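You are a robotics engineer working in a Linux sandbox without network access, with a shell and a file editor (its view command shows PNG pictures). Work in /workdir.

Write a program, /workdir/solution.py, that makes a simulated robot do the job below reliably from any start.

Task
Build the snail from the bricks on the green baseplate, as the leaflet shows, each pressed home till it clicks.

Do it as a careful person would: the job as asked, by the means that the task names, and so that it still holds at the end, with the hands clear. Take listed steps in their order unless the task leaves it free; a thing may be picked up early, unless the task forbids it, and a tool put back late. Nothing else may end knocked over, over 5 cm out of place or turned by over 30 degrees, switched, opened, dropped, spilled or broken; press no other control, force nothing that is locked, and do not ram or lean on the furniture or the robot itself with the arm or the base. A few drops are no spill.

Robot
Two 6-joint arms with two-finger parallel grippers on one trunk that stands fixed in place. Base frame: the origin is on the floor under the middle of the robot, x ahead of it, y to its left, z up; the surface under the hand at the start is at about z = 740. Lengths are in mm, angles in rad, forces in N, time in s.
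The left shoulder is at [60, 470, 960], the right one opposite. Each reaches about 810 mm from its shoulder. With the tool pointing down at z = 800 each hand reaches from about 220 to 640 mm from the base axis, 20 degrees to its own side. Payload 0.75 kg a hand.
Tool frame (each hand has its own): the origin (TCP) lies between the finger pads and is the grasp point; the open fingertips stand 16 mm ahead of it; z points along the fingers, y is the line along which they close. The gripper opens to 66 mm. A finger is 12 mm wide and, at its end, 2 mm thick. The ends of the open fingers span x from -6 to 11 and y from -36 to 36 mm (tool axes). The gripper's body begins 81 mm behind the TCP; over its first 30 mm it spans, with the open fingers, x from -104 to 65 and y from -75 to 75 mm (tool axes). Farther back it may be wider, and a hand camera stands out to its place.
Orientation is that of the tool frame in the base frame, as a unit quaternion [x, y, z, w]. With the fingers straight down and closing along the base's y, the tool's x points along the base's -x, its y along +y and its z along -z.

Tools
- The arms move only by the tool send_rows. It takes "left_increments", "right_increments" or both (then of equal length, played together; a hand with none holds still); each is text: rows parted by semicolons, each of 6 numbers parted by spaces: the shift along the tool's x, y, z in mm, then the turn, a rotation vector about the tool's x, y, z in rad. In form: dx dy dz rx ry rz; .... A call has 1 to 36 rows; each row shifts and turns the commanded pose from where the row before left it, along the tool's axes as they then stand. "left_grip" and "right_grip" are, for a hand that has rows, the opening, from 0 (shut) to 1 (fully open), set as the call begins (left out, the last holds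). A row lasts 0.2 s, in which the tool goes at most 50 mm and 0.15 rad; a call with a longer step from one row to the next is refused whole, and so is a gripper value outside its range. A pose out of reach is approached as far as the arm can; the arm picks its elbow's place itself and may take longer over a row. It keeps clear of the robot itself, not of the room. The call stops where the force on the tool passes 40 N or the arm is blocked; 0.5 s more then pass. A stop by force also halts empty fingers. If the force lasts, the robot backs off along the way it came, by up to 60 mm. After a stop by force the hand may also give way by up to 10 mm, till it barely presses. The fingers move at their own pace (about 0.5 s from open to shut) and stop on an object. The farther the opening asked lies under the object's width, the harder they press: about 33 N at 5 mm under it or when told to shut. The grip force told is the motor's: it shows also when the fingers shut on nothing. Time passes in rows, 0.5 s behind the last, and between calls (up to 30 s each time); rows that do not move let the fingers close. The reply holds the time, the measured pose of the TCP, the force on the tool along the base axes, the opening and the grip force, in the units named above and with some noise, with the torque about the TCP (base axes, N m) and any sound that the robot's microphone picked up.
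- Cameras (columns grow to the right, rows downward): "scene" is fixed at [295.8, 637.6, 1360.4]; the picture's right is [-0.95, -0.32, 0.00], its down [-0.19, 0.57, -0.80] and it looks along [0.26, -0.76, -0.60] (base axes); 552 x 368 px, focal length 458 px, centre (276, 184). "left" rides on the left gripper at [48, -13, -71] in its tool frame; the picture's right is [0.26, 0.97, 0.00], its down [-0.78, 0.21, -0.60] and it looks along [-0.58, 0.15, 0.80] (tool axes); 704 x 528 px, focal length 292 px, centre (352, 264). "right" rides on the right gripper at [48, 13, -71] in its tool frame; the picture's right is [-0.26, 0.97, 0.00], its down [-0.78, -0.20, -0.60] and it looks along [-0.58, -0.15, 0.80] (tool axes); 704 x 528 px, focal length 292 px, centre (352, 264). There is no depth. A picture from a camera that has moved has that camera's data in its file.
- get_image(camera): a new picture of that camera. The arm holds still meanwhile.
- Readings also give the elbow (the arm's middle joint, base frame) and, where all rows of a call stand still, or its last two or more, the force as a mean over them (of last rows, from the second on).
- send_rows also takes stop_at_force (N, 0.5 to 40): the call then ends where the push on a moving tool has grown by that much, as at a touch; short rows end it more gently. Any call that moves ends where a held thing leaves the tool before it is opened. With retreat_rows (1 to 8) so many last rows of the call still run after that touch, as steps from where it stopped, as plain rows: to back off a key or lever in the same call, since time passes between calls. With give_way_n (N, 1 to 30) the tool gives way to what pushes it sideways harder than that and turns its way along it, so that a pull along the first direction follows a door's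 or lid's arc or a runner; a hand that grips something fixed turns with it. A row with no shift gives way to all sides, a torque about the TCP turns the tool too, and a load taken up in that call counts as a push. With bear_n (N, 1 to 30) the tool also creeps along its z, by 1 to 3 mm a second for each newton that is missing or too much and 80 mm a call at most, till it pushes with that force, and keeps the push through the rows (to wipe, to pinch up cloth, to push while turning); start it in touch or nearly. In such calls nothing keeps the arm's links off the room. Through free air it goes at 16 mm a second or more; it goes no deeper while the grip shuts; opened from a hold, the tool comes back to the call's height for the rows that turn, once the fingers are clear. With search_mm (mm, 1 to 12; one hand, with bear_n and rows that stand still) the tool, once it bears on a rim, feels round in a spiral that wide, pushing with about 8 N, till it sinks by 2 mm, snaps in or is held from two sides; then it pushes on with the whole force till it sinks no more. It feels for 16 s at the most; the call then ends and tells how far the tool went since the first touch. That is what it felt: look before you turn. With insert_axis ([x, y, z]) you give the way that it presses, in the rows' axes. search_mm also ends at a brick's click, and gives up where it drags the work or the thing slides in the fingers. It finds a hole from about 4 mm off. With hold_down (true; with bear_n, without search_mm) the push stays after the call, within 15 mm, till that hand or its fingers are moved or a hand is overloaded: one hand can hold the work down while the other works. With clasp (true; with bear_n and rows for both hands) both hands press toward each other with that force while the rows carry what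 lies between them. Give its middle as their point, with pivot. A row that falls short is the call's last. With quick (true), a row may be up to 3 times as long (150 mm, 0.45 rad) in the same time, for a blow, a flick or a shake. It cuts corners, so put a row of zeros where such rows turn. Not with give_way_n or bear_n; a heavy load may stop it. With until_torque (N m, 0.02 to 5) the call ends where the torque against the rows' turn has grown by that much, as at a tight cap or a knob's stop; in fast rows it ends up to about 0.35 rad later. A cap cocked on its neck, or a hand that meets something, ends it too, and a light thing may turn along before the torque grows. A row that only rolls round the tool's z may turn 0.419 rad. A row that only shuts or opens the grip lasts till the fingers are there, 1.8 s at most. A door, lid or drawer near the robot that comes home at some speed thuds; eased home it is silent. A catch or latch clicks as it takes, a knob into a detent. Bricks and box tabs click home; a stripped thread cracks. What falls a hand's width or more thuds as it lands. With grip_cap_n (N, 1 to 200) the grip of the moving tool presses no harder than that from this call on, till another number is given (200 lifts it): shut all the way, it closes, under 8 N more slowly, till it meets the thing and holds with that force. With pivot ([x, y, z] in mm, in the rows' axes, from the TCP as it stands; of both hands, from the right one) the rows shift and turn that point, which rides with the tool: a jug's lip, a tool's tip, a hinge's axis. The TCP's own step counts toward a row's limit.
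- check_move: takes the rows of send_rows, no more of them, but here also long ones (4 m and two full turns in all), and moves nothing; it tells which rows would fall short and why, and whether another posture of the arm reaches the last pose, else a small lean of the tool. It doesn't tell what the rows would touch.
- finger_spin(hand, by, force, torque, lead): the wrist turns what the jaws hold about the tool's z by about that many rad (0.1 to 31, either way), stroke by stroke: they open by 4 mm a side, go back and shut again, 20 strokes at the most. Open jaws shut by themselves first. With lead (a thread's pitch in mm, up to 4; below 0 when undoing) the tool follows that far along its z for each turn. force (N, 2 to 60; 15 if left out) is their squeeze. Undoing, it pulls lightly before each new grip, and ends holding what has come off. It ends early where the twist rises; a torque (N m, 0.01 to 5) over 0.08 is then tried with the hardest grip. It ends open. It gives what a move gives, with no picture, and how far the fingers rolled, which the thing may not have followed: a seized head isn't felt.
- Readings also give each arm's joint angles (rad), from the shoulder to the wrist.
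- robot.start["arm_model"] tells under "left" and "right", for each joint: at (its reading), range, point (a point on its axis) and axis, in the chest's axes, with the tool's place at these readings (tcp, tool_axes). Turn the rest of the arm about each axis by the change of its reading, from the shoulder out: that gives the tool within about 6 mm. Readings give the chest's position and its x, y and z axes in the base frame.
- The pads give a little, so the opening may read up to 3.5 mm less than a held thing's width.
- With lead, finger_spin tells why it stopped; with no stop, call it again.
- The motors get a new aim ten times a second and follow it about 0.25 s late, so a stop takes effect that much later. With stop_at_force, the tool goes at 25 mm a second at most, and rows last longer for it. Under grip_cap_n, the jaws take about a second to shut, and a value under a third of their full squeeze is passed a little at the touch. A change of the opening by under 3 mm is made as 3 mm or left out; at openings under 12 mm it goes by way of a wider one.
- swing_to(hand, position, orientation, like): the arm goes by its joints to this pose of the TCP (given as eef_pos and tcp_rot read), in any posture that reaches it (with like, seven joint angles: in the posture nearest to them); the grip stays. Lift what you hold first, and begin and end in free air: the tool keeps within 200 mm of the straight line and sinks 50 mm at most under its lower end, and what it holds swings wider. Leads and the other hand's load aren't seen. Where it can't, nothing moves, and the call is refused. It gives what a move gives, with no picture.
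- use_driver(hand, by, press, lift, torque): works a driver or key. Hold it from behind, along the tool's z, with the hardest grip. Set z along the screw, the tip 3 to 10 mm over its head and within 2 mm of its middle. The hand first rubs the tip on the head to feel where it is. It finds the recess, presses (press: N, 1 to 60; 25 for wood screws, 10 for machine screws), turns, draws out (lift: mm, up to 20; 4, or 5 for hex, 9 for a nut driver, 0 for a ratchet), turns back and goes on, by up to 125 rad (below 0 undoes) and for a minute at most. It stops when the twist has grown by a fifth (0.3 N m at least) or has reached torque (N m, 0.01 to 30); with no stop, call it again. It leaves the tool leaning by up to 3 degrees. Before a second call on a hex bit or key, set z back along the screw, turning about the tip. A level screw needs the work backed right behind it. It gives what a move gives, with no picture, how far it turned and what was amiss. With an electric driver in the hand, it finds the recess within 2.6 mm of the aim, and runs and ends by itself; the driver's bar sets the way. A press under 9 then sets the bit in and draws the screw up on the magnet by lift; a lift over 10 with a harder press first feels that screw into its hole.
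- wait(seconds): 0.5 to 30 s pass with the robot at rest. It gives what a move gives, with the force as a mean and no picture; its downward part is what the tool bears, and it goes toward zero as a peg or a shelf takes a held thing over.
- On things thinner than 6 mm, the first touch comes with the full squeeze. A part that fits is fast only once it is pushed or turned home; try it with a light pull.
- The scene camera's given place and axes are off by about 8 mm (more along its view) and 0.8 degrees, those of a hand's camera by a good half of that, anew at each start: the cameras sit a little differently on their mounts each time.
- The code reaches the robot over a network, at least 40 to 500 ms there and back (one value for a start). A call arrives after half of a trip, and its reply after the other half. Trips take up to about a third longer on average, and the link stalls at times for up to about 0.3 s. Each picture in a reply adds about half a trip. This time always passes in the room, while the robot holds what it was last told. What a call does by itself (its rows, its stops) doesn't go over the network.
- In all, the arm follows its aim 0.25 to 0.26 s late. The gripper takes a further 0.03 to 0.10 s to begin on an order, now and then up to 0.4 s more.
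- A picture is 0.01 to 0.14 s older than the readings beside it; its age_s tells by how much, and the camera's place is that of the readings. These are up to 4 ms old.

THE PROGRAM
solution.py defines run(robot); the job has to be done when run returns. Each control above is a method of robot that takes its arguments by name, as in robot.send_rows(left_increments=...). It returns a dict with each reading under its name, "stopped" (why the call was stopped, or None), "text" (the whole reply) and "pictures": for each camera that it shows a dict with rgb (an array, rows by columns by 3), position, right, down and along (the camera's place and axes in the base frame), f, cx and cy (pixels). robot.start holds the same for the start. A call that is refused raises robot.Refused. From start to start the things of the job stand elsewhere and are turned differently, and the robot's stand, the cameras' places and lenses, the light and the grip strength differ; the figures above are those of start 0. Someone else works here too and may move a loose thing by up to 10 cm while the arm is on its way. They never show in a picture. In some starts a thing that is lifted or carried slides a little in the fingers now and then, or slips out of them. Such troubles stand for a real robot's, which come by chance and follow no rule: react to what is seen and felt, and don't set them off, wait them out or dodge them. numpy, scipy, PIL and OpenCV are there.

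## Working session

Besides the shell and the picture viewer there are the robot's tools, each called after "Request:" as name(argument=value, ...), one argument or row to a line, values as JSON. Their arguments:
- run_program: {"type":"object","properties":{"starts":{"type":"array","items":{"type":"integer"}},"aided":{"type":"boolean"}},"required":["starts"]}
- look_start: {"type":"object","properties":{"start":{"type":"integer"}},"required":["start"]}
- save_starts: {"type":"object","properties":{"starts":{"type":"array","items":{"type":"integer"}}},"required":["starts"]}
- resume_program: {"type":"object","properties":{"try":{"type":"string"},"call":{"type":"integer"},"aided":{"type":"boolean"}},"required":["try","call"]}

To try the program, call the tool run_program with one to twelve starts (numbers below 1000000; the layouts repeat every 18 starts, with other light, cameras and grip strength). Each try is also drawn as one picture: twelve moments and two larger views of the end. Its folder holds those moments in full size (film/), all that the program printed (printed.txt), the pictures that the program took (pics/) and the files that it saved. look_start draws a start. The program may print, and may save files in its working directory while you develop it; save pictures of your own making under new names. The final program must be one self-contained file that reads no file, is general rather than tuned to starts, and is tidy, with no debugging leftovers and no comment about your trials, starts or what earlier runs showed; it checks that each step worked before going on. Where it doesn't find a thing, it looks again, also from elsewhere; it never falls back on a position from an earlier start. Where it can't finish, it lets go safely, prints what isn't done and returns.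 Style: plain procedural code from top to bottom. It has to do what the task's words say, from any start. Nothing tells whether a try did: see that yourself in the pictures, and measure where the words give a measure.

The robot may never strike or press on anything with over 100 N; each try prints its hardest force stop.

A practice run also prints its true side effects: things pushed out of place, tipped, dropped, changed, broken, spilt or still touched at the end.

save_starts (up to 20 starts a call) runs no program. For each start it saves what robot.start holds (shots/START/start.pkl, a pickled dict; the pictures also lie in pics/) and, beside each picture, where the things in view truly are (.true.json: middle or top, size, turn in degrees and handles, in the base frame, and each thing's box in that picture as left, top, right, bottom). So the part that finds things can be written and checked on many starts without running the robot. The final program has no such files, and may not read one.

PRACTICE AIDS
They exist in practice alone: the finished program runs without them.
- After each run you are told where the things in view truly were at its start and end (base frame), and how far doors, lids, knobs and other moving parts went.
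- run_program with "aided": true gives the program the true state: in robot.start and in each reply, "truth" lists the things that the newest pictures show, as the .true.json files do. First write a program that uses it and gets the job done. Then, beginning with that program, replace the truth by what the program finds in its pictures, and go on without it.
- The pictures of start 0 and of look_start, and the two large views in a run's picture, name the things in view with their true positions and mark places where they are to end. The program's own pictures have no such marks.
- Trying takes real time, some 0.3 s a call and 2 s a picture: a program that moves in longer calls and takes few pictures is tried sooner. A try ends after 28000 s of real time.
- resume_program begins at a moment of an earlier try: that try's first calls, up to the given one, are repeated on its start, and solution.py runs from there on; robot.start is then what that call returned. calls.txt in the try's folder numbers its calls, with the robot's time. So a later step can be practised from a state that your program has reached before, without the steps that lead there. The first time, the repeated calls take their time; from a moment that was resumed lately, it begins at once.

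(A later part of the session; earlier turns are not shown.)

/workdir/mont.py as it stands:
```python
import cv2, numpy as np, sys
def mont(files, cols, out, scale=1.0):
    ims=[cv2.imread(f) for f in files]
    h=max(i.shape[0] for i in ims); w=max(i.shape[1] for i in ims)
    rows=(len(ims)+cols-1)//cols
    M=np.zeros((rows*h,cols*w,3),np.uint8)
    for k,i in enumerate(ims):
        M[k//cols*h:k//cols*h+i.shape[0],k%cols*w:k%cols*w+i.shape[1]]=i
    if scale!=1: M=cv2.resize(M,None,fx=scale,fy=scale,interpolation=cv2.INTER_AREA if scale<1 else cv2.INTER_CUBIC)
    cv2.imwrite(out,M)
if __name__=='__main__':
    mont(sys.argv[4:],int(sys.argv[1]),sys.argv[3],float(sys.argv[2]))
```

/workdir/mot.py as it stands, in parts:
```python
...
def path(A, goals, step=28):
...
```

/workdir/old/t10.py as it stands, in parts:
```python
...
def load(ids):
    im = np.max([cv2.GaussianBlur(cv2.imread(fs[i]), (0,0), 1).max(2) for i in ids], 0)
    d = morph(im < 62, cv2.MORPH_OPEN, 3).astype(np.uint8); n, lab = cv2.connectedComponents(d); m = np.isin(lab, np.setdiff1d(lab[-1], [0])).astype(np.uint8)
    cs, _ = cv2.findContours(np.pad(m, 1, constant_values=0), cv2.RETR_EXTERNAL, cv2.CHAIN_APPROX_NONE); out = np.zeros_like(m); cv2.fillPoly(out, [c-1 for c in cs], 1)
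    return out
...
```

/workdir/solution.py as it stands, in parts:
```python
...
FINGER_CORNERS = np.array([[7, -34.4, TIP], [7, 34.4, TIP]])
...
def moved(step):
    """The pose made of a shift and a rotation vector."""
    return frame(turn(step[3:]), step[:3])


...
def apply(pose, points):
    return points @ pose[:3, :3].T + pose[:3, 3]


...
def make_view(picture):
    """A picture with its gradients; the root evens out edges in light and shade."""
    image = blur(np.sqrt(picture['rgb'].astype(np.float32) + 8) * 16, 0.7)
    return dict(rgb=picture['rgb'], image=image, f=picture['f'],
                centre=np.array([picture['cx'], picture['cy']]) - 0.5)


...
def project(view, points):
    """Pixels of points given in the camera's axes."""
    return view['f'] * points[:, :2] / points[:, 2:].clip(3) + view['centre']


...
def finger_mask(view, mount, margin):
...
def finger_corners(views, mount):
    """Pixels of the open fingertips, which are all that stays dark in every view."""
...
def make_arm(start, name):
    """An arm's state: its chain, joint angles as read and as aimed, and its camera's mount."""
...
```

View /workdir/runs/025_start1/film.png

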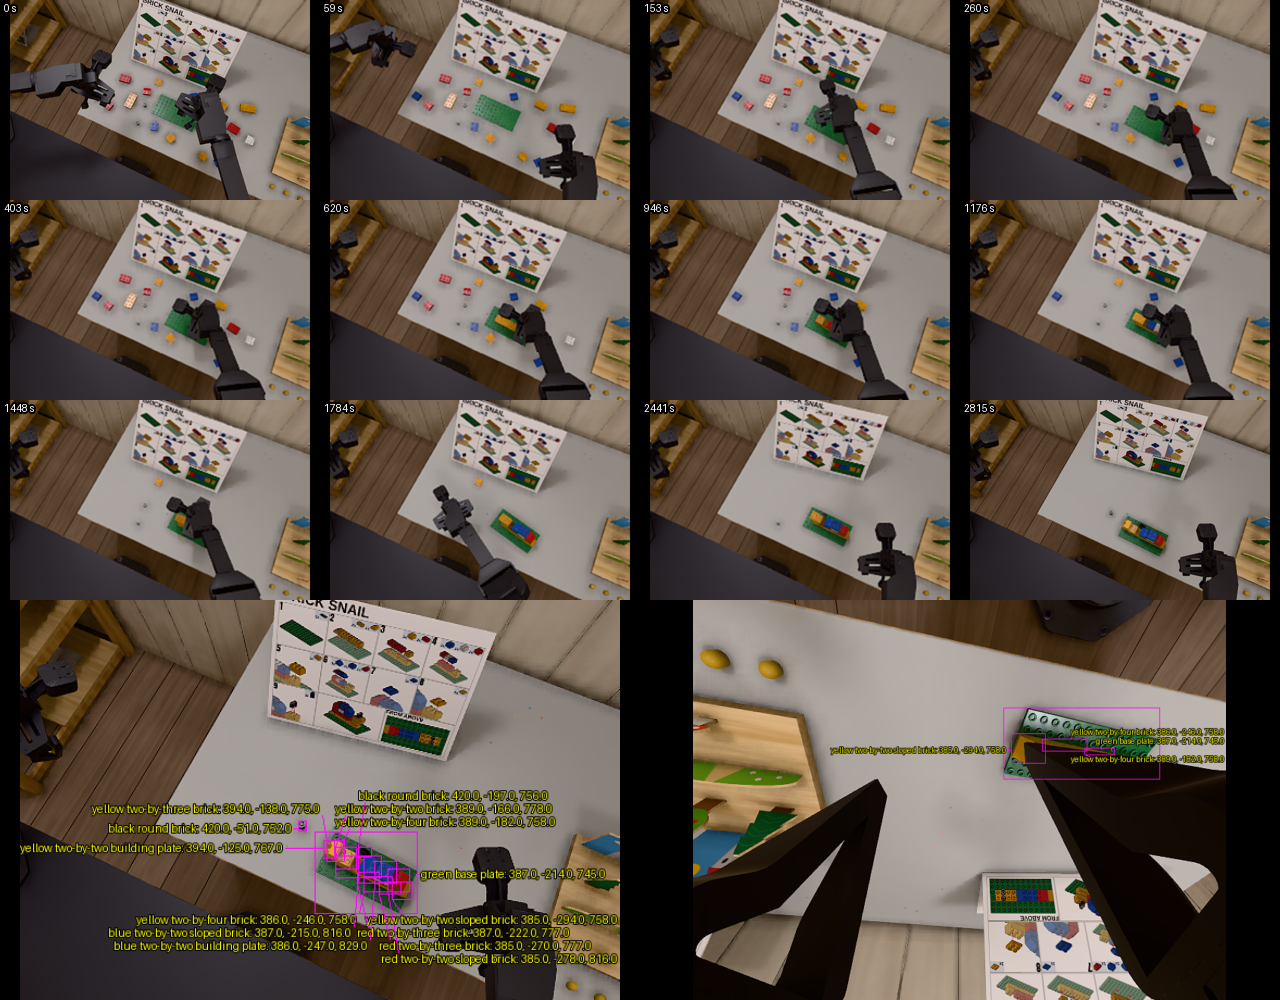

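```bash
cd /workdir && awk '$1>=1188' runs/025_start1/out.txt | cut -c1-200 | head -150
```

```text
  1188 c445    d68 rel [0.5 -0.4 3.9 -0.7 0.2 0.0] base [431.1 -226.4 741.9 89.7] held [-5.0 1.2 -17.5 0.1] 0.79 0.80
  1188 c445 landed 0.65 3.92
  1194 c447    d69 rel [0.3 -0.2 4.0 -0.5 0.3 0.3] base [430.9 -226.2 741.2 89.8] held left 0.76 0.85
  1203 c451    >> ['heard: click']
  1203 c451 pressed 14 True [-0.5 -0.3 -2.2]
  1211 c455    d70 rel [0.1 -0.1 0.6 -0.5 0.3 0.1] base [430.5 -226.8 741.0 89.7] held left 0.75 0.82
  1211 c455 === PIECE 11 blue 2x2
  1217 c456 shift left blue 2x2 [393.0 207.1] to [336.0 28.0]
  1222 c458 pick left blue 2x2 [391.7 205.8 742.3] off [-1.3 -1.3 0.0] match 0.82 lean 0.00 cost 37.34
  1229 c461 grasp miss [0.8 -0.2 1.5] width 30.80
  1254 c470 pick right blue 2x2 [332.4 18.4 741.3] off [-3.6 -9.6 0.0] match 0.85 lean 0.00 cost 1.64
  1261 c473 grasp miss [0.6 -0.3 0.6] width 30.80
  1270 c476    d71 rel [-1.3 0.1 48.8 0.2 -0.6 0.5] base [432.1 -226.7 741.2 89.6] held [0.3 0.5 -21.0 -0.1] 0.75 0.87
  1275 c478    d72 rel [1.7 -2.1 8.3 -0.6 -0.9 -0.1] base [432.4 -226.9 741.9 89.6] held [0.7 0.5 -21.3 -0.6] 0.78 0.79
  1278 c479 nudge 1 h 2.54 miss [-0.0 -0.3] [-0.6 -0.1 0.1]
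  1280 c480    d73 rel [0.5 -0.2 3.6 0.4 -0.7 0.1] base [432.2 -227.2 741.8 89.4] held [0.9 0.5 -21.5 -0.8] 0.76 0.73
  1280 c480 landed 0.54 3.64
  1286 c482    d74 rel [-0.4 1.8 4.6 0.2 0.2 0.0] base [431.7 -227.1 741.1 89.8] held left 0.75 0.82
  1294 c485 grasp miss [0.6 0.1 0.7] width 30.80
  1298 c488    d75 rel [2.0 -1.6 43.3 -0.7 -0.6 0.2] base [430.7 -228.6 741.8 89.7] held [0.9 0.4 -20.1 -1.2] 0.75 0.83
  1304 c490    d76 rel [1.9 -1.9 7.6 -0.5 -1.0 -0.2] base [431.2 -228.7 742.3 89.7] held [1.2 0.3 -20.2 -1.9] 0.77 0.71
  1311 c494 nudge 4 h 1.53 miss [0.0 -0.2] [-0.8 0.0 0.2]
  1313 c495    d77 rel [0.8 -0.1 2.8 -0.1 -1.1 -0.2] base [431.2 -229.1 742.0 89.6] held [1.5 0.3 -20.5 -2.2] 0.80 0.69
  1313 c495 landed 0.87 2.75
  1319 c497    d78 rel [-0.2 0.2 3.5 0.9 0.0 0.1] base [430.7 -228.7 740.9 89.6] held left 0.77 0.82
  1331 c502    >> ['heard: click']
  1331 c502 pressed 22 True [-2.2 -0.8 -1.8]
  1339 c506    d79 rel [-0.8 0.1 1.2 1.3 -0.0 0.3] base [430.4 -229.0 741.2 89.5] held left 0.78 0.82
  1339 c506 === PIECE 12 blue slope
  1339 c506 shift right blue slope [567.5 -180.9] to [552.0 -236.0]
  1347 c508 pick right blue slope [568.5 -189.6 741.5] off [1.0 -8.8 0.0] match 0.88 lean 0.30 cost 60.86
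  1355 c511 grasp miss [0.1 0.5 1.2] width 30.80
  1371 c519 pick right blue slope [553.8 -232.9 741.1] off [1.8 3.1 -0.0] match 0.80 lean 0.00 cost 25.83
  1380 c522 grasp miss [-1.4 -1.3 -1.1] width 30.80
  1387 c525    d80 rel [0.1 2.1 47.3 -0.9 -0.1 0.1] base [432.4 -229.2 741.4 89.7] held [2.1 0.4 -22.7 0.4] 0.76 0.85
  1392 c527    d81 rel [3.5 -0.4 9.2 -0.5 -2.0 -0.3] base [432.7 -229.3 742.2 89.6] held [2.7 0.3 -22.2 -1.6] 0.82 0.80
  1396 c529 nudge 2 h 3.02 miss [-0.1 0.3] [-2.0 -0.1 -0.3]
  1398 c530    d82 rel [5.6 0.2 4.6 1.1 -13.1 0.6] base [432.4 -230.4 742.1 89.8] held [7.1 0.7 -20.6 -12.8] 0.79 0.62
  1398 c530 landed 5.89 4.57
  1402 c531    d83 rel [1.4 -0.6 9.2 0.4 -0.6 0.3] base [433.7 -230.5 741.7 90.2] held [2.1 0.8 -22.5 0.1] 0.81 0.79
  1407 c534 nudge 3 h 6.22 miss [-0.0 0.3] [-0.2 -1.0 -0.2]
  1410 c535    d84 rel [5.3 0.2 5.1 0.4 -13.1 0.6] base [434.0 -231.8 741.9 90.3] held [6.9 0.7 -20.1 -12.9] 0.81 0.67
  1410 c535 landed 5.62 5.12
  1413 c536    d85 rel [7.5 0.0 3.0 1.1 -15.1 0.6] base [435.4 -230.8 745.8 90.3] held [9.1 0.5 -22.2 -15.0] 0.81 0.68
  1413 c536 again -2.71 [-1.2 -1.8] [-15.3 -1.0 -0.8]
  1419 c538    d86 rel [-3.2 -1.7 16.4 -2.3 14.8 -0.8] base [432.7 -233.8 741.9 90.0] held [1.8 0.7 -22.1 0.6] 0.79 0.76
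  1419 c538 again 12.07 [1.4 -0.6] [15.7 1.0 0.1]
  1425 c540    d87 rel [2.6 -0.5 9.0 0.3 -5.6 -0.2] base [434.8 -233.9 742.2 90.1] held [3.7 0.6 -21.0 -5.1] 0.80 0.75
  1425 c540 again 4.62 [0.4 0.1] [-5.3 -0.9 0.2]
  1430 c542    d88 rel [0.8 -2.7 9.5 -1.2 5.2 0.1] base [434.3 -234.5 742.3 89.9] held [1.7 0.5 -22.0 0.6] 0.81 0.65
  1430 c542 again 5.49 [-1.1 -2.0] [5.6 0.6 -0.2]
  1435 c544    d89 rel [2.2 -1.3 9.6 -0.2 -4.3 -0.3] base [434.9 -234.7 742.3 90.0] held [3.2 0.3 -21.4 -3.6] 0.79 0.75
  1435 c544 again 5.26 [-0.0 0.1] [-3.9 -0.4 0.3]
  1440 c546    d90 rel [2.2 -2.4 12.4 -1.5 -1.4 -0.3] base [434.3 -235.3 742.3 89.9] held [3.2 0.3 -20.6 -4.5] 0.79 0.60
  1446 c549 nudge 3 h 5.50 miss [0.1 0.4] [-0.9 0.8 -0.1]
  1448 c550    d91 rel [0.6 -2.2 4.3 -1.0 3.1 0.1] base [434.1 -236.1 742.1 90.0] held [2.4 0.2 -22.7 -0.3] 0.78 0.60
  1448 c550 landed 2.28 4.29
  1452 c551    d92 rel [1.7 -4.1 11.1 -1.5 2.5 0.3] base [433.9 -236.1 741.7 90.0] held [2.4 0.3 -22.6 -0.3] 0.75 0.69
  1452 c551 again 7.01 [-2.0 -1.7] [3.0 0.7 -0.3]
  1457 c553    d93 rel [0.7 -0.7 9.7 0.2 -0.2 0.1] base [434.7 -235.7 742.3 89.9] held [2.2 0.6 -22.4 -0.1] 0.80 0.72
  1461 c555 nudge 2 h 4.16 miss [-0.3 0.1] [-0.1 -0.4 -0.4]
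  1463 c556    d94 rel [4.3 0.1 6.4 1.9 -11.7 0.9] base [434.4 -236.2 742.0 89.9] held [6.1 1.5 -19.8 -11.7] 0.81 0.63
  1463 c556 landed 4.63 6.38
  1466 c557    d95 rel [1.2 -2.1 9.5 -0.0 -0.7 0.8] base [434.2 -236.0 741.5 90.0] held [2.3 0.7 -22.4 -0.4] 0.78 0.77
  1471 c559 nudge 2 h 7.41 miss [-0.1 0.3] [-0.2 -0.8 -0.1]
  1473 c560    d96 rel [4.3 1.4 6.4 0.1 -11.7 0.2] base [434.0 -237.0 742.0 89.8] held [6.2 0.6 -19.7 -12.0] 0.80 0.63
  1473 c560 landed 4.65 6.45
  1476 c561    d97 rel [2.1 -1.0 11.8 -0.9 -0.7 0.0] base [434.2 -236.9 741.7 89.9] held [2.4 0.3 -22.6 -0.4] 0.82 0.75
  1490 c570 nudge 9 h 10.63 miss [0.1 -0.2] [-0.1 0.2 -0.2]
  1492 c571    d98 rel [4.6 1.3 6.2 -0.2 -12.4 0.3] base [433.9 -236.7 741.9 89.9] held [6.6 0.4 -19.9 -12.8] 0.81 0.63
  1492 c571 landed 4.94 6.20
  1496 c572    d99 rel [1.5 -0.2 10.5 -0.3 -0.7 0.4] base [434.1 -237.1 741.9 89.9] held [2.1 0.6 -22.0 -0.6] 0.82 0.75
  1500 c574 nudge 2 h 7.09 miss [-0.1 0.0] [-0.4 -0.4 -0.4]
  1502 c575    d100 rel [4.6 -0.1 5.9 2.7 -12.6 0.8] base [434.3 -237.4 741.9 89.9] held [6.7 1.8 -20.0 -12.7] 0.80 0.61
  1502 c575 landed 5.01 5.92
  1506 c576    d101 rel [1.3 -3.0 11.4 0.0 -1.1 0.7] base [434.3 -237.4 741.8 89.9] held [1.9 0.9 -21.7 -0.6] 0.75 0.77
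  1510 c578 nudge 2 h 8.18 miss [-0.2 -0.2] [-0.3 -1.2 -0.2]
  1512 c579    d102 rel [4.8 0.0 5.6 0.2 -13.1 -0.0] base [433.3 -237.4 741.8 89.7] held [6.6 0.6 -19.2 -13.5] 0.82 0.66
  1512 c579 landed 5.02 5.64
  1515 c580    d103 rel [5.6 0.2 4.8 0.7 -13.7 0.5] base [434.6 -236.0 747.0 89.6] held [7.4 0.7 -19.9 -14.2] 0.82 0.64
  1515 c580 again -0.41 [-0.2 -0.7] [-13.7 -0.6 -0.6]
  1521 c582    d104 rel [-2.4 -1.5 16.8 -2.0 12.9 -0.2] base [433.6 -238.2 741.5 89.2] held [1.9 0.8 -21.6 -0.4] 0.78 0.77
  1521 c582 again 12.46 [1.5 -0.5] [13.9 0.5 -0.2]
  1527 c584 SETBACK the brick did not go onto its studs
  1540 c589 drag plate [433.6 -238.2] 89.19 to [432.7 -236.1] 55.00 lean 0.00
  1575 c599 pick right blue slope [337.0 -234.0 741.5] off [1.0 2.0 -0.0] match 0.86 lean 0.00 cost 0.19
  1582 c602 grasp miss [0.2 1.1 0.8] width 30.80
  1590 c605    d105 rel [0.1 -0.6 40.9 0.4 0.1 0.5] base [431.7 -246.1 741.8 81.7] held [4.0 0.4 -20.8 0.1] 0.76 0.83
  1595 c607    d106 rel [1.8 -1.7 7.8 -0.5 -0.4 -0.0] base [431.8 -246.4 742.2 81.6] held [4.3 0.3 -21.1 -0.1] 0.79 0.73
  1597 c608 nudge 1 h 1.47 miss [0.0 0.0] [-0.1 0.2 0.1]
  1600 c609    d107 rel [5.5 0.7 4.6 0.5 -11.9 0.7] base [431.4 -247.4 742.1 81.6] held [9.4 0.5 -20.0 -12.0] 0.82 0.66
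  1600 c609 landed 5.81 4.62
  1603 c610    d108 rel [1.5 -1.1 11.4 -0.3 -0.6 0.4] base [431.5 -247.0 741.8 81.6] held [3.9 0.5 -20.6 0.1] 0.81 0.75
  1613 c616 nudge 6 h 8.20 miss [0.0 0.0] [-0.2 -0.1 0.2]
  1615 c617    d109 rel [5.5 1.0 4.6 0.8 -12.1 0.9] base [431.3 -247.5 741.8 81.6] held [9.3 0.9 -19.8 -12.1] 0.81 0.64
  1615 c617 landed 5.86 4.55
  1618 c618    d110 rel [1.5 0.0 10.6 0.3 -1.1 0.2] base [431.1 -247.4 742.0 81.6] held [4.1 0.9 -20.4 -0.5] 0.82 0.76
  1623 c620 nudge 2 h 7.23 miss [0.0 0.1] [-1.0 -0.8 -0.3]
  1625 c621    d111 rel [1.3 -0.1 2.0 0.2 -1.0 0.2] base [431.2 -248.5 742.0 81.4] held [5.0 0.5 -21.5 -0.9] 0.82 0.66
  1625 c621 landed 1.34 2.03
  1628 c622    d112 rel [1.8 -1.7 11.0 -0.9 -0.9 0.2] base [431.8 -248.3 741.7 81.2] held [3.9 0.5 -20.4 -0.1] 0.82 0.74
  1628 c622 nudge 0 h 6.78 miss [-0.0 -0.3] [-0.3 0.3 -0.2]
  1631 c623    d113 rel [1.2 -0.2 2.0 -0.2 -1.0 -0.0] base [431.1 -248.8 741.8 81.3] held [4.9 0.3 -21.4 -0.9] 0.82 0.68
  1631 c623 landed 1.26 1.97
  1635 c624    d114 rel [1.8 -1.5 9.4 -0.9 -1.2 0.1] base [432.1 -248.2 741.7 81.2] held [4.4 0.3 -20.9 -0.5] 0.81 0.74
  1649 c633 nudge 9 h 9.24 miss [0.4 0.3] [-0.7 0.3 -0.1]
  1652 c634    d115 rel [5.6 0.8 4.3 0.5 -12.4 0.9] base [431.7 -248.3 742.2 81.2] held [9.6 0.6 -19.9 -12.3] 0.81 0.66
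  1652 c634 landed 5.96 4.33
  1655 c635    d116 rel [1.8 -0.5 11.3 -0.2 -0.9 0.5] base [431.8 -248.5 741.7 81.2] held [3.7 0.8 -20.1 -0.2] 0.82 0.76
  1665 c641 nudge 6 h 9.35 miss [-0.3 0.0] [-0.6 -0.3 0.1]
  1667 c642    d117 rel [0.8 -0.2 2.4 -0.1 -0.8 0.0] base [431.9 -249.1 742.1 81.1] held [4.5 0.4 -20.9 -0.7] 0.82 0.66
  1667 c642 landed 0.79 2.38
  1673 c644    d118 rel [0.1 -0.0 3.3 -0.1 -1.0 -0.1] base [431.2 -248.9 741.1 81.1] held left 0.79 0.82
  1693 c653    >> ['heard: click']
  1693 c653 pressed 34 True [-0.6 -2.1 -1.9]
  1701 c657    d119 rel [-0.0 0.0 1.0 -0.1 -1.3 0.1] base [431.0 -249.3 741.0 81.1] held left 0.79 0.84
  1701 c657 === PIECE 13 blue plate
  1706 c659 pick right blue plate [351.3 -385.9 741.8] off [-4.2 0.7 0.0] match 0.85 lean 0.00 cost 2.59
  1715 c662 grasp miss [-0.3 0.5 2.1] width 30.80
  1721 c665    d120 rel [0.3 1.3 41.7 0.3 -0.6 -0.6] base [429.7 -248.6 741.3 81.1] held [0.2 0.4 -13.5 -0.9] 0.78 0.82
  1727 c667    d121 rel [1.2 -2.2 7.6 -0.4 0.9 0.1] base [429.9 -249.4 741.9 81.1] held [-0.2 0.5 -13.1 0.2] 0.76 0.79
  1735 c672 nudge 5 h 1.98 miss [0.5 -0.1] [1.3 -0.6 0.1]
  1737 c673    d122 rel [-0.1 -0.1 2.9 0.1 1.4 0.0] base [429.5 -249.8 742.1 81.0] held [-0.2 0.5 -13.1 0.1] 0.79 0.80
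  1737 c673 landed 0.17 2.88
  1743 c675    d123 rel [0.3 -0.3 2.1 0.4 -0.1 0.1] base [429.0 -249.5 741.1 81.0] held left 0.78 0.82
  1754 c680    >> ['heard: click']
  1754 c680 pressed 22 True [-1.6 -1.3 -1.8]
  1763 c684    d124 rel [-0.4 0.0 0.5 0.3 -0.2 0.1] base [429.0 -249.7 741.1 81.0] held left 0.78 0.81
  1763 c684 === PIECE 14 yellow plate
  1763 c684 shift right black round [355.1 -25.3] to [480.0 -128.0]
  1770 c686 SETBACK the brick is not as it was
  1776 c688 shift right black round [356.4 -19.0] to [480.0 -128.0]
  1781 c690 SETBACK the brick is not as it was
  1786 c692 shift right black round [439.1 -12.7] to [504.0 -116.0]
  1792 c694 pick right black round [441.3 -12.8 743.8] off [2.2 -0.1 0.0] match 0.83 lean 0.15 cost 9.59
  1799 c697 grasp miss [-0.4 -0.6 -0.0] width 14.40
  1814 c703 draw nearer yellow plate [568.7 -18.0 747.2] 0.55
  1832 c710 shift right yellow plate [534.2 -47.4] to [444.0 -44.0]
  1840 c712 pick right yellow plate [535.7 -51.0 740.1] off [1.5 -3.6 -0.0] match 0.86 lean 0.30 cost 37.92
  1848 c715 grasp miss [0.7 0.8 0.6] width 30.80
  1866 c723 pick right yellow plate [446.0 -41.1 740.8] off [2.0 2.9 -0.0] match 0.86 lean 0.00 cost 3.64
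  1874 c726 grasp miss [1.7 0.4 2.2] width 30.80
  1882 c729    d125 rel [2.5 5.0 46.7 -0.3 -1.5 -0.3] base [434.6 -250.6 742.1 80.9] held [1.5 0.4 -13.7 -1.2] 0.78 0.80
  1887 c731    d126 rel [0.8 -1.3 11.2 -0.6 0.3 -0.3] base [434.6 -251.1 742.4 81.0] held [1.1 0.4 -13.2 -0.3] 0.78 0.77
  1894 c735 nudge 4 h 3.25 miss [0.1 -0.4] [0.8 -0.2 0.2]
  1896 c736    d127 rel [1.5 -0.5 4.1 -0.1 0.5 -0.3] base [434.7 -251.2 742.3 81.0] held [0.9 0.6 -12.8 -0.0] 0.79 0.75
  1896 c736 landed 1.69 4.10
  1900 c737    d128 rel [2.7 -1.3 8.7 -0.6 -0.5 -0.1] base [434.9 -251.1 742.1 80.9] held [1.2 0.4 -13.3 -0.6] 0.78 0.79
  1908 c742 nudge 5 h 7.40 miss [-0.1 0.3] [0.0 -0.2 0.3]
  1911 c743    d129 rel [0.2 -1.2 4.0 -0.2 -0.3 -0.4] base [434.7 -251.1 742.1 81.0] held [1.1 0.5 -13.0 -0.9] 0.78 0.75
```

```bash
cd /workdir && awk '$1>=1911' runs/025_start1/out.txt | cut -c1-170 | head -48; awk '$1>=1911' runs/025_start1/out.txt | grep -E "SETBACK|PIECE|>>|pick|shift|drag|loose" | cut -c1-200 | tail -40
```

```text
  1911 c743    d129 rel [0.2 -1.2 4.0 -0.2 -0.3 -0.4] base [434.7 -251.1 742.1 81.0] held [1.1 0.5 -13.0 -0.9] 0.78 0.75
  1911 c743 landed 1.25 4.00
  1914 c744    d130 rel [1.0 -1.9 7.7 -0.5 -0.5 -0.3] base [434.7 -251.1 742.0 81.0] held [1.0 0.5 -13.0 -0.8] 0.76 0.75
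  1923 c749 nudge 5 h 5.99 miss [0.2 0.2] [0.0 -0.3 0.2]
  1925 c750    d131 rel [0.3 -0.2 2.5 0.2 -0.4 -0.2] base [434.6 -250.7 742.4 80.8] held [1.2 0.5 -13.2 -1.2] 0.79 0.77
  1925 c750 landed 0.38 2.49
  1930 c752    d132 rel [0.0 -0.1 2.7 0.3 -0.2 -0.1] base [434.6 -250.6 741.7 80.7] held left 0.79 0.87
  1942 c757    >> ['heard: click']
  1942 c757 pressed 22 True [-1.0 -0.2 -2.5]
  1950 c761    d133 rel [-0.1 -0.1 -0.1 0.3 -0.3 -0.0] base [433.5 -251.1 741.7 80.9] held left 0.79 0.87
  1950 c761 === PIECE 15 black round
  1956 c763 pick right black round [506.8 -113.1 744.2] off [-2.7 -4.5 0.0] match 0.82 lean 0.00 cost 8.21
  1963 c766 grasp miss [-0.4 1.3 0.6] width 14.40
  1972 c769    d134 rel [1.1 -1.1 45.1 0.0 0.4 0.1] base [434.4 -251.2 741.6 80.9] held [1.0 0.3 -22.6 -0.2] 0.77 0.61
  1978 c771    d135 rel [1.9 -2.0 11.0 -0.8 -0.4 -0.2] base [434.7 -251.7 742.2 80.9] held [0.7 0.2 -22.3 -0.2] 0.79 0.61
  1985 c775 nudge 4 h 3.67 miss [0.2 -0.4] [0.1 0.4 0.2]
  1987 c776    d136 rel [0.2 -1.1 2.1 -0.2 0.3 -0.4] base [433.8 -251.7 742.3 81.1] held [0.4 0.5 -21.9 0.2] 0.78 0.62
  1987 c776 landed 1.17 2.09
  1991 c777    d137 rel [0.2 -1.0 1.1 -1.4 2.5 -0.3] base [434.7 -248.3 745.1 81.0] held [0.6 0.4 -22.7 0.8] 0.79 0.62
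  1991 c777 again -2.94 [-1.2 -1.7] [2.5 1.3 0.3]
  1996 c779    d138 rel [0.1 -0.7 1.1 -0.9 2.8 -0.1] base [435.4 -244.0 750.4 81.0] held [0.8 0.5 -23.1 1.3] 0.79 0.63
  1996 c779 again -2.88 [-1.2 -1.8] [2.7 0.8 0.2]
  2002 c781    d139 rel [0.0 -0.7 1.6 0.1 3.5 0.1] base [437.3 -238.9 756.4 81.0] held [0.8 0.6 -23.0 1.7] 0.79 0.63
  2002 c781 again -2.33 [-1.5 -1.9] [3.3 -0.4 -0.0]
  2008 c783    d140 rel [-0.0 -1.0 3.1 0.9 3.0 -0.0] base [439.1 -233.2 761.4 81.3] held [0.5 0.7 -21.9 1.6] 0.79 0.65
  2008 c783 again -0.76 [-1.7 -1.1] [2.7 -1.3 -0.1]
  2013 c785    d141 rel [-0.1 -1.1 3.7 -1.1 1.4 -0.1] base [439.6 -228.0 765.6 81.8] held [0.4 0.8 -21.8 1.1] 0.79 0.67
  2013 c785 again -0.32 [-0.8 -0.4] [1.6 0.9 0.4]
  2019 c787    d142 rel [-6.2 -1.4 45.6 1.1 -14.4 -0.3] base [438.5 -241.5 741.9 81.8] held [-0.1 0.8 -20.5 1.1] 0.30 0.58
  2019 c787 again 40.95 [6.7 14.9] [-11.9 -3.2 -0.1]
  2026 c789    d143 rel [0.1 -0.4 7.3 -1.8 -0.9 -0.2] base [437.3 -240.9 742.3 81.9] held [0.1 0.8 -21.2 0.7] 0.77 0.67
  2030 c790 nudge 1 h 1.56 miss [0.2 0.4] [-0.5 1.8 0.2]
  2032 c791    d144 rel [-0.3 -1.6 2.0 -2.5 -0.6 -0.5] base [436.2 -241.1 742.0 82.2] held [-0.0 1.0 -21.3 0.7] 0.77 0.67
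  2032 c791 landed 1.64 2.05
  2035 c792    d145 rel [-0.3 -1.8 2.4 -3.1 0.6 -0.5] base [436.7 -238.3 744.4 82.3] held [-0.2 1.0 -21.1 0.5] 0.78 0.63
  2035 c792 again -1.73 [-1.0 -0.1] [0.9 3.2 0.6]
  2041 c794    d146 rel [-0.3 -1.7 2.9 -0.8 1.6 -0.8] base [436.8 -233.3 748.7 83.2] held [-0.1 1.0 -21.3 0.1] 0.78 0.63
  2041 c794 again -1.22 [-1.7 -0.3] [1.6 0.7 0.9]
  2046 c796    d147 rel [-0.2 -1.5 3.0 -0.2 2.0 -1.0] base [437.8 -227.0 752.7 84.3] held [0.1 0.9 -21.6 0.1] 0.79 0.60
  2046 c796 again -1.06 [-1.7 -0.6] [1.9 -0.0 1.0]
  2052 c798    d148 rel [-0.1 -1.2 3.1 -0.4 2.3 -1.0] base [438.3 -222.5 757.1 85.2] held [0.3 0.7 -21.9 0.4] 0.78 0.61
  2052 c798 again -0.87 [-1.4 -0.9] [2.3 0.1 1.1]
  2057 c800    d149 rel [-0.1 -1.2 3.5 -0.8 2.5 -0.7] base [440.2 -216.8 762.2 86.2] held [0.4 0.7 -22.0 0.4] 0.79 0.62
  2057 c800 again -0.48 [-1.0 -1.0] [2.5 0.5 0.9]
  2063 c802    d150 rel [-3.3 -3.2 40.4 -0.2 -12.6 -1.2] base [438.4 -229.7 741.8 87.1] held [0.5 0.4 -22.2 0.4] 0.31 0.62
  2063 c802 again 35.87 [3.3 11.7] [-10.3 -2.6 1.0]
  2070 c804    d151 rel [-0.0 -2.0 10.1 0.3 -0.3 -0.1] base [437.2 -229.0 742.1 87.2] held [0.3 0.5 -21.4 0.5] 0.78 0.68
  2079 c809 nudge 5 h 2.32 miss [0.3 -0.1] [0.2 -0.3 -0.0]
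  1942 c757    >> ['heard: click']
  1950 c761 === PIECE 15 black round
  1956 c763 pick right black round [506.8 -113.1 744.2] off [-2.7 -4.5 0.0] match 0.82 lean 0.00 cost 8.21
  2099 c818 SETBACK the brick did not go onto its studs
  2117 c825 pick right black round [531.1 -172.9 743.2] off [3.1 3.1 0.0] match 0.78 lean 0.00 cost 1.99
  2260 c882 SETBACK the brick did not go onto its studs
  2288 c891 pick right black round [559.6 -280.1 746.3] off [-0.8 2.9 -0.0] match 0.78 lean 0.00 cost 3.79
  2389 c931    >> ['stopped in row 5 (right hand): the force on the tool passed its limit at 40 N (the readings are from after the stop); the commanded pose is now the measured one']
  2395 c934 SETBACK the brick is not home
  2410 c938 SETBACK the brick is not as it was
  2453 c950 loose 1 yellow slope 717,-234 base [439.4 -215.6 90.9]
  2493 c961 loose 1 yellow slope 717,-234 base [439.4 -215.6 90.9]
  2540 c972 loose 2 black round 364,-14; yellow slope 717,-234 base [439.4 -215.6 90.9]
  2554 c975 pick right black round [357.6 -19.7 740.9] off [-5.9 -6.0 0.0] match 0.81 lean 0.00 cost 0.40
  2647 c1012    >> ['heard: click']
  2663 c1018    >> ['heard: pop']
  2677 c1023    >> ['heard: thud']
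  2747 c1049 SETBACK a pose is out of reach
  2769 c1055 drag plate [440.1 -203.6] 95.45 to [439.7 -192.9] 36.10 lean 0.00
  2796 c1063    >> ['heard: pop, pop']
```

```bash
cd /workdir && R=runs/025_start1; python mont.py 2 0.62 v/m.jpg $R/d_081_p12.jpg $R/d_082_p12.jpg $R/d_117_p12.jpg $R/d_119_p12.jpg
```

```text
(no output)
```

View /workdir/v/m.jpg

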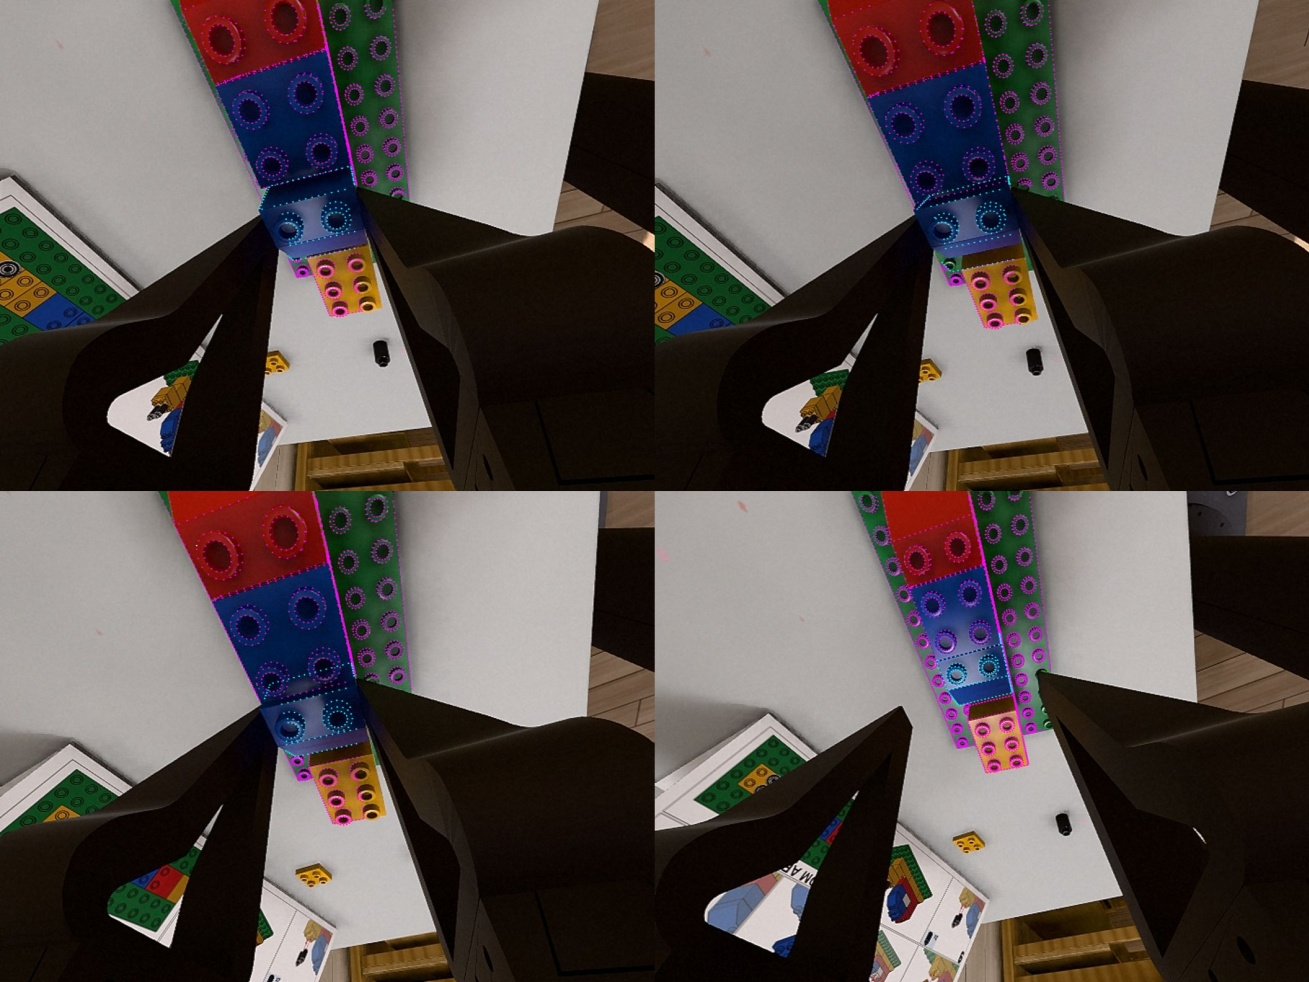

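```bash
cd /workdir && R=runs/025_start1; ls -l --time-style=full-iso $R | awk '{print $7,$9}' | sort | sed -n '2,3p;$p'; ls -l --time-style=full-iso solution.py | awk '{print $7}'; ls $R/pics | wc -l; ls $R/pics | head -8; head -5 $R/calls.txt | cut -c1-200; du -sh $R runs; df -h /workdir | tail -1
python - <<'E'
import cv2,numpy as np
R='runs/025_start1/'
ims=[cv2.imread(R+n)[230:560,380:710] for n in ['d_134_p15.jpg','d_135_p15.jpg','d_136_p15.jpg','d_137_p15.jpg']]
ims=[cv2.resize(i,None,fx=1.9,fy=1.9,interpolation=cv2.INTER_CUBIC) for i in ims]
cv2.imwrite('v/m.jpg',np.vstack([np.hstack(ims[:2]),np.hstack(ims[2:])]))
E
```

```text
00:00:00.000000000 calls.txt
00:00:00.000000000 film.png
20:52:19.091678000 film
20:07:51.419565482
660
000_left.json
000_left.png
000_right.json
000_right.png
000_scene.json
000_scene.png
007_right.json
007_right.png
1 1.0 s swing_to
2 2.4 s swing_to
3 7.2 s send_rows
4 12.7 s send_rows
5 13.2 s get_image
194M	runs/025_start1
590M	runs
/dev/vda        252G  2.4G   79G   3% /
```

View /workdir/v/m.jpg

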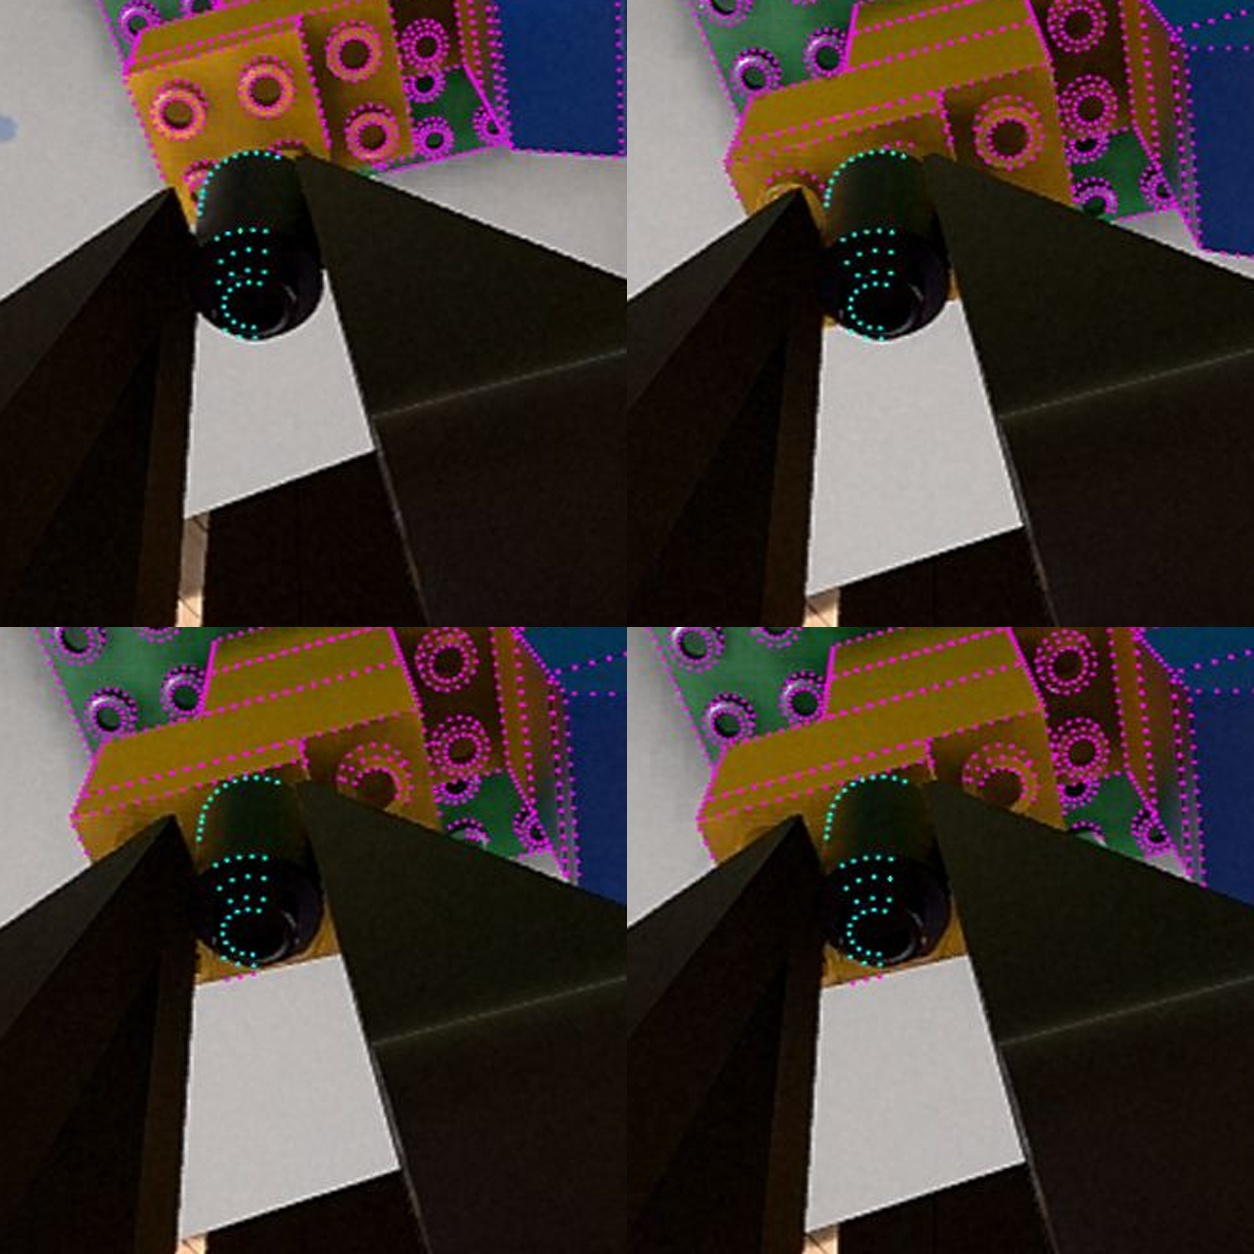

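```bash
cd /workdir
R=runs/025_start1; grep -n get_image $R/calls.txt | awk '$2>1965 && $2<1995'; ls $R/pics/*right.png | sed -n '195,200p'; python - <<'E'
import json,glob
fs=sorted(glob.glob('/workdir/runs/025_start1/pics/*.png'))
print(len(fs), fs[3:8])
print(open(fs[4][:-3]+'json').read())
calls=[l.split() for l in open('/workdir/runs/025_start1/calls.txt')]
g=[c for c in calls if 'get_image' in c]
print(len(g))
import os
fs=sorted((f for f in fs if not os.path.basename(f).startswith('000')), key=lambda f:int(os.path.basename(f).split('_')[0]))
for c,f in zip(g,fs):
    if 1950<float(c[1])<1995 or 150<float(c[1])<232: print(c,f[-14:])
E
```

```text
976:976 1972.8 s get_image
979:979 1978.4 s get_image
985:985 1987.7 s get_image
987:987 1991.3 s get_image
runs/025_start1/pics/391_right.png
runs/025_start1/pics/396_right.png
runs/025_start1/pics/399_right.png
runs/025_start1/pics/408_right.png
runs/025_start1/pics/411_right.png
runs/025_start1/pics/419_right.png
330 ['/workdir/runs/025_start1/pics/007_right.png', '/workdir/runs/025_start1/pics/009_right.png', '/workdir/runs/025_start1/pics/012_right.png', '/workdir/runs/025_start1/pics/014_right.png', '/workdir/runs/025_start1/pics/017_right.png']
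{"position": [427.2, -411.6, 998.0], "right": [-0.8695, 0.4922, -0.0408], "down": [0.4175, 0.7765, 0.4718], "along": [0.264, 0.3932, -0.8807], "f": 292.3, "cx": 352.0, "cy": 264.0, "age_s": 0.044}
327
['59', '153.7', 's', 'get_image'] /079_right.png
['61', '156.8', 's', 'get_image'] /081_right.png
['63', '160.6', 's', 'get_image'] /083_right.png
['65', '165.5', 's', 'get_image'] /086_right.png
['67', '169.7', 's', 'get_image'] /088_right.png
['70', '174.6', 's', 'get_image'] /092_right.png
['72', '179.4', 's', 'get_image'] /094_right.png
['74', '184.1', 's', 'get_image'] /097_right.png
['76', '188.1', 's', 'get_image'] /099_right.png
['78', '192.3', 's', 'get_image'] /101_right.png
['80', '196.4', 's', 'get_image'] /104_right.png
['82', '201.6', 's', 'get_image'] /106_right.png
['84', '205.2', 's', 'get_image'] /108_right.png
['86', '209.9', 's', 'get_image'] /111_right.png
['88', '214.2', 's', 'get_image'] /113_right.png
['90', '217.2', 's', 'get_image'] /115_right.png
['92', '221.0', 's', 'get_image'] /118_right.png
['94', '225.9', 's', 'get_image'] /120_right.png
['96', '230.2', 's', 'get_image'] /122_right.png
['966', '1950.3', 's', 'get_image'] 1031_right.png
['969', '1956.1', 's', 'get_image'] 1034_right.png
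['976', '1972.8', 's', 'get_image'] 1041_right.png
['979', '1978.4', 's', 'get_image'] 1044_right.png
['985', '1987.7', 's', 'get_image'] 1051_right.png
['987', '1991.3', 's', 'get_image'] 1053_right.png
```

```bash
cd /workdir && cat > t_mask.py <<'E'
import json,pickle,cv2,numpy as np
from solution import *
import solution as S
S.note_reply=lambda *a:None
st=pickle.load(open('shots/1/start.pkl','rb'))
arm=make_arm(st,'right')
R='runs/025_start1/pics/'
def pic(n):
    j=json.load(open(R+n+'.json')); j['rgb']=cv2.imread(R+n+'.png')[...,::-1].copy(); return j
# mount: shift as calibrated, rotation from the fingertip corners
views=[make_view(pic('%03d_right'%n)) for n in (7,9,12,14,17)]
c=finger_corners(views,arm['given_mount'])
def m(x): return moved(np.r_[1.8,3.9,-3.0,0,0,0]+x*[1,1,1,.007,.007,.007])@arm['given_mount']
r=least_squares(lambda x:np.r_[x,(project(views[0],apply(inv(m(x)),FINGER_CORNERS))-c).ravel()],np.zeros(6))
mount=m(r.x); print(r.x, c)
pickle.dump(mount,open('v/mount1.pkl','wb'))
ims=[]
for n,w in (('1041_right',14.4),('391_right',30.8),('1034_right',66),('1031_right',50)):
    v=make_view(pic(n)); v['width']=w
    im=(np.sqrt(v['rgb'][...,::-1]/255.)*255).astype(np.uint8).copy()
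    mk=finger_mask(v,mount,0)
    cs,_=cv2.findContours(np.uint8(mk),cv2.RETR_LIST,cv2.CHAIN_APPROX_NONE)
    cv2.drawContours(im,cs,-1,(0,0,255),1)
    ims.append(im)
cv2.imwrite('v/m.jpg',np.vstack([np.hstack(ims[:2]),np.hstack(ims[2:])]))
E
python t_mask.py
```

```text
[-0.0333289   0.09198705 -0.02950927 -0.12591132 -0.00335836  0.23354142] [[243.         236.        ]
 [437.         188.33333333]]
```

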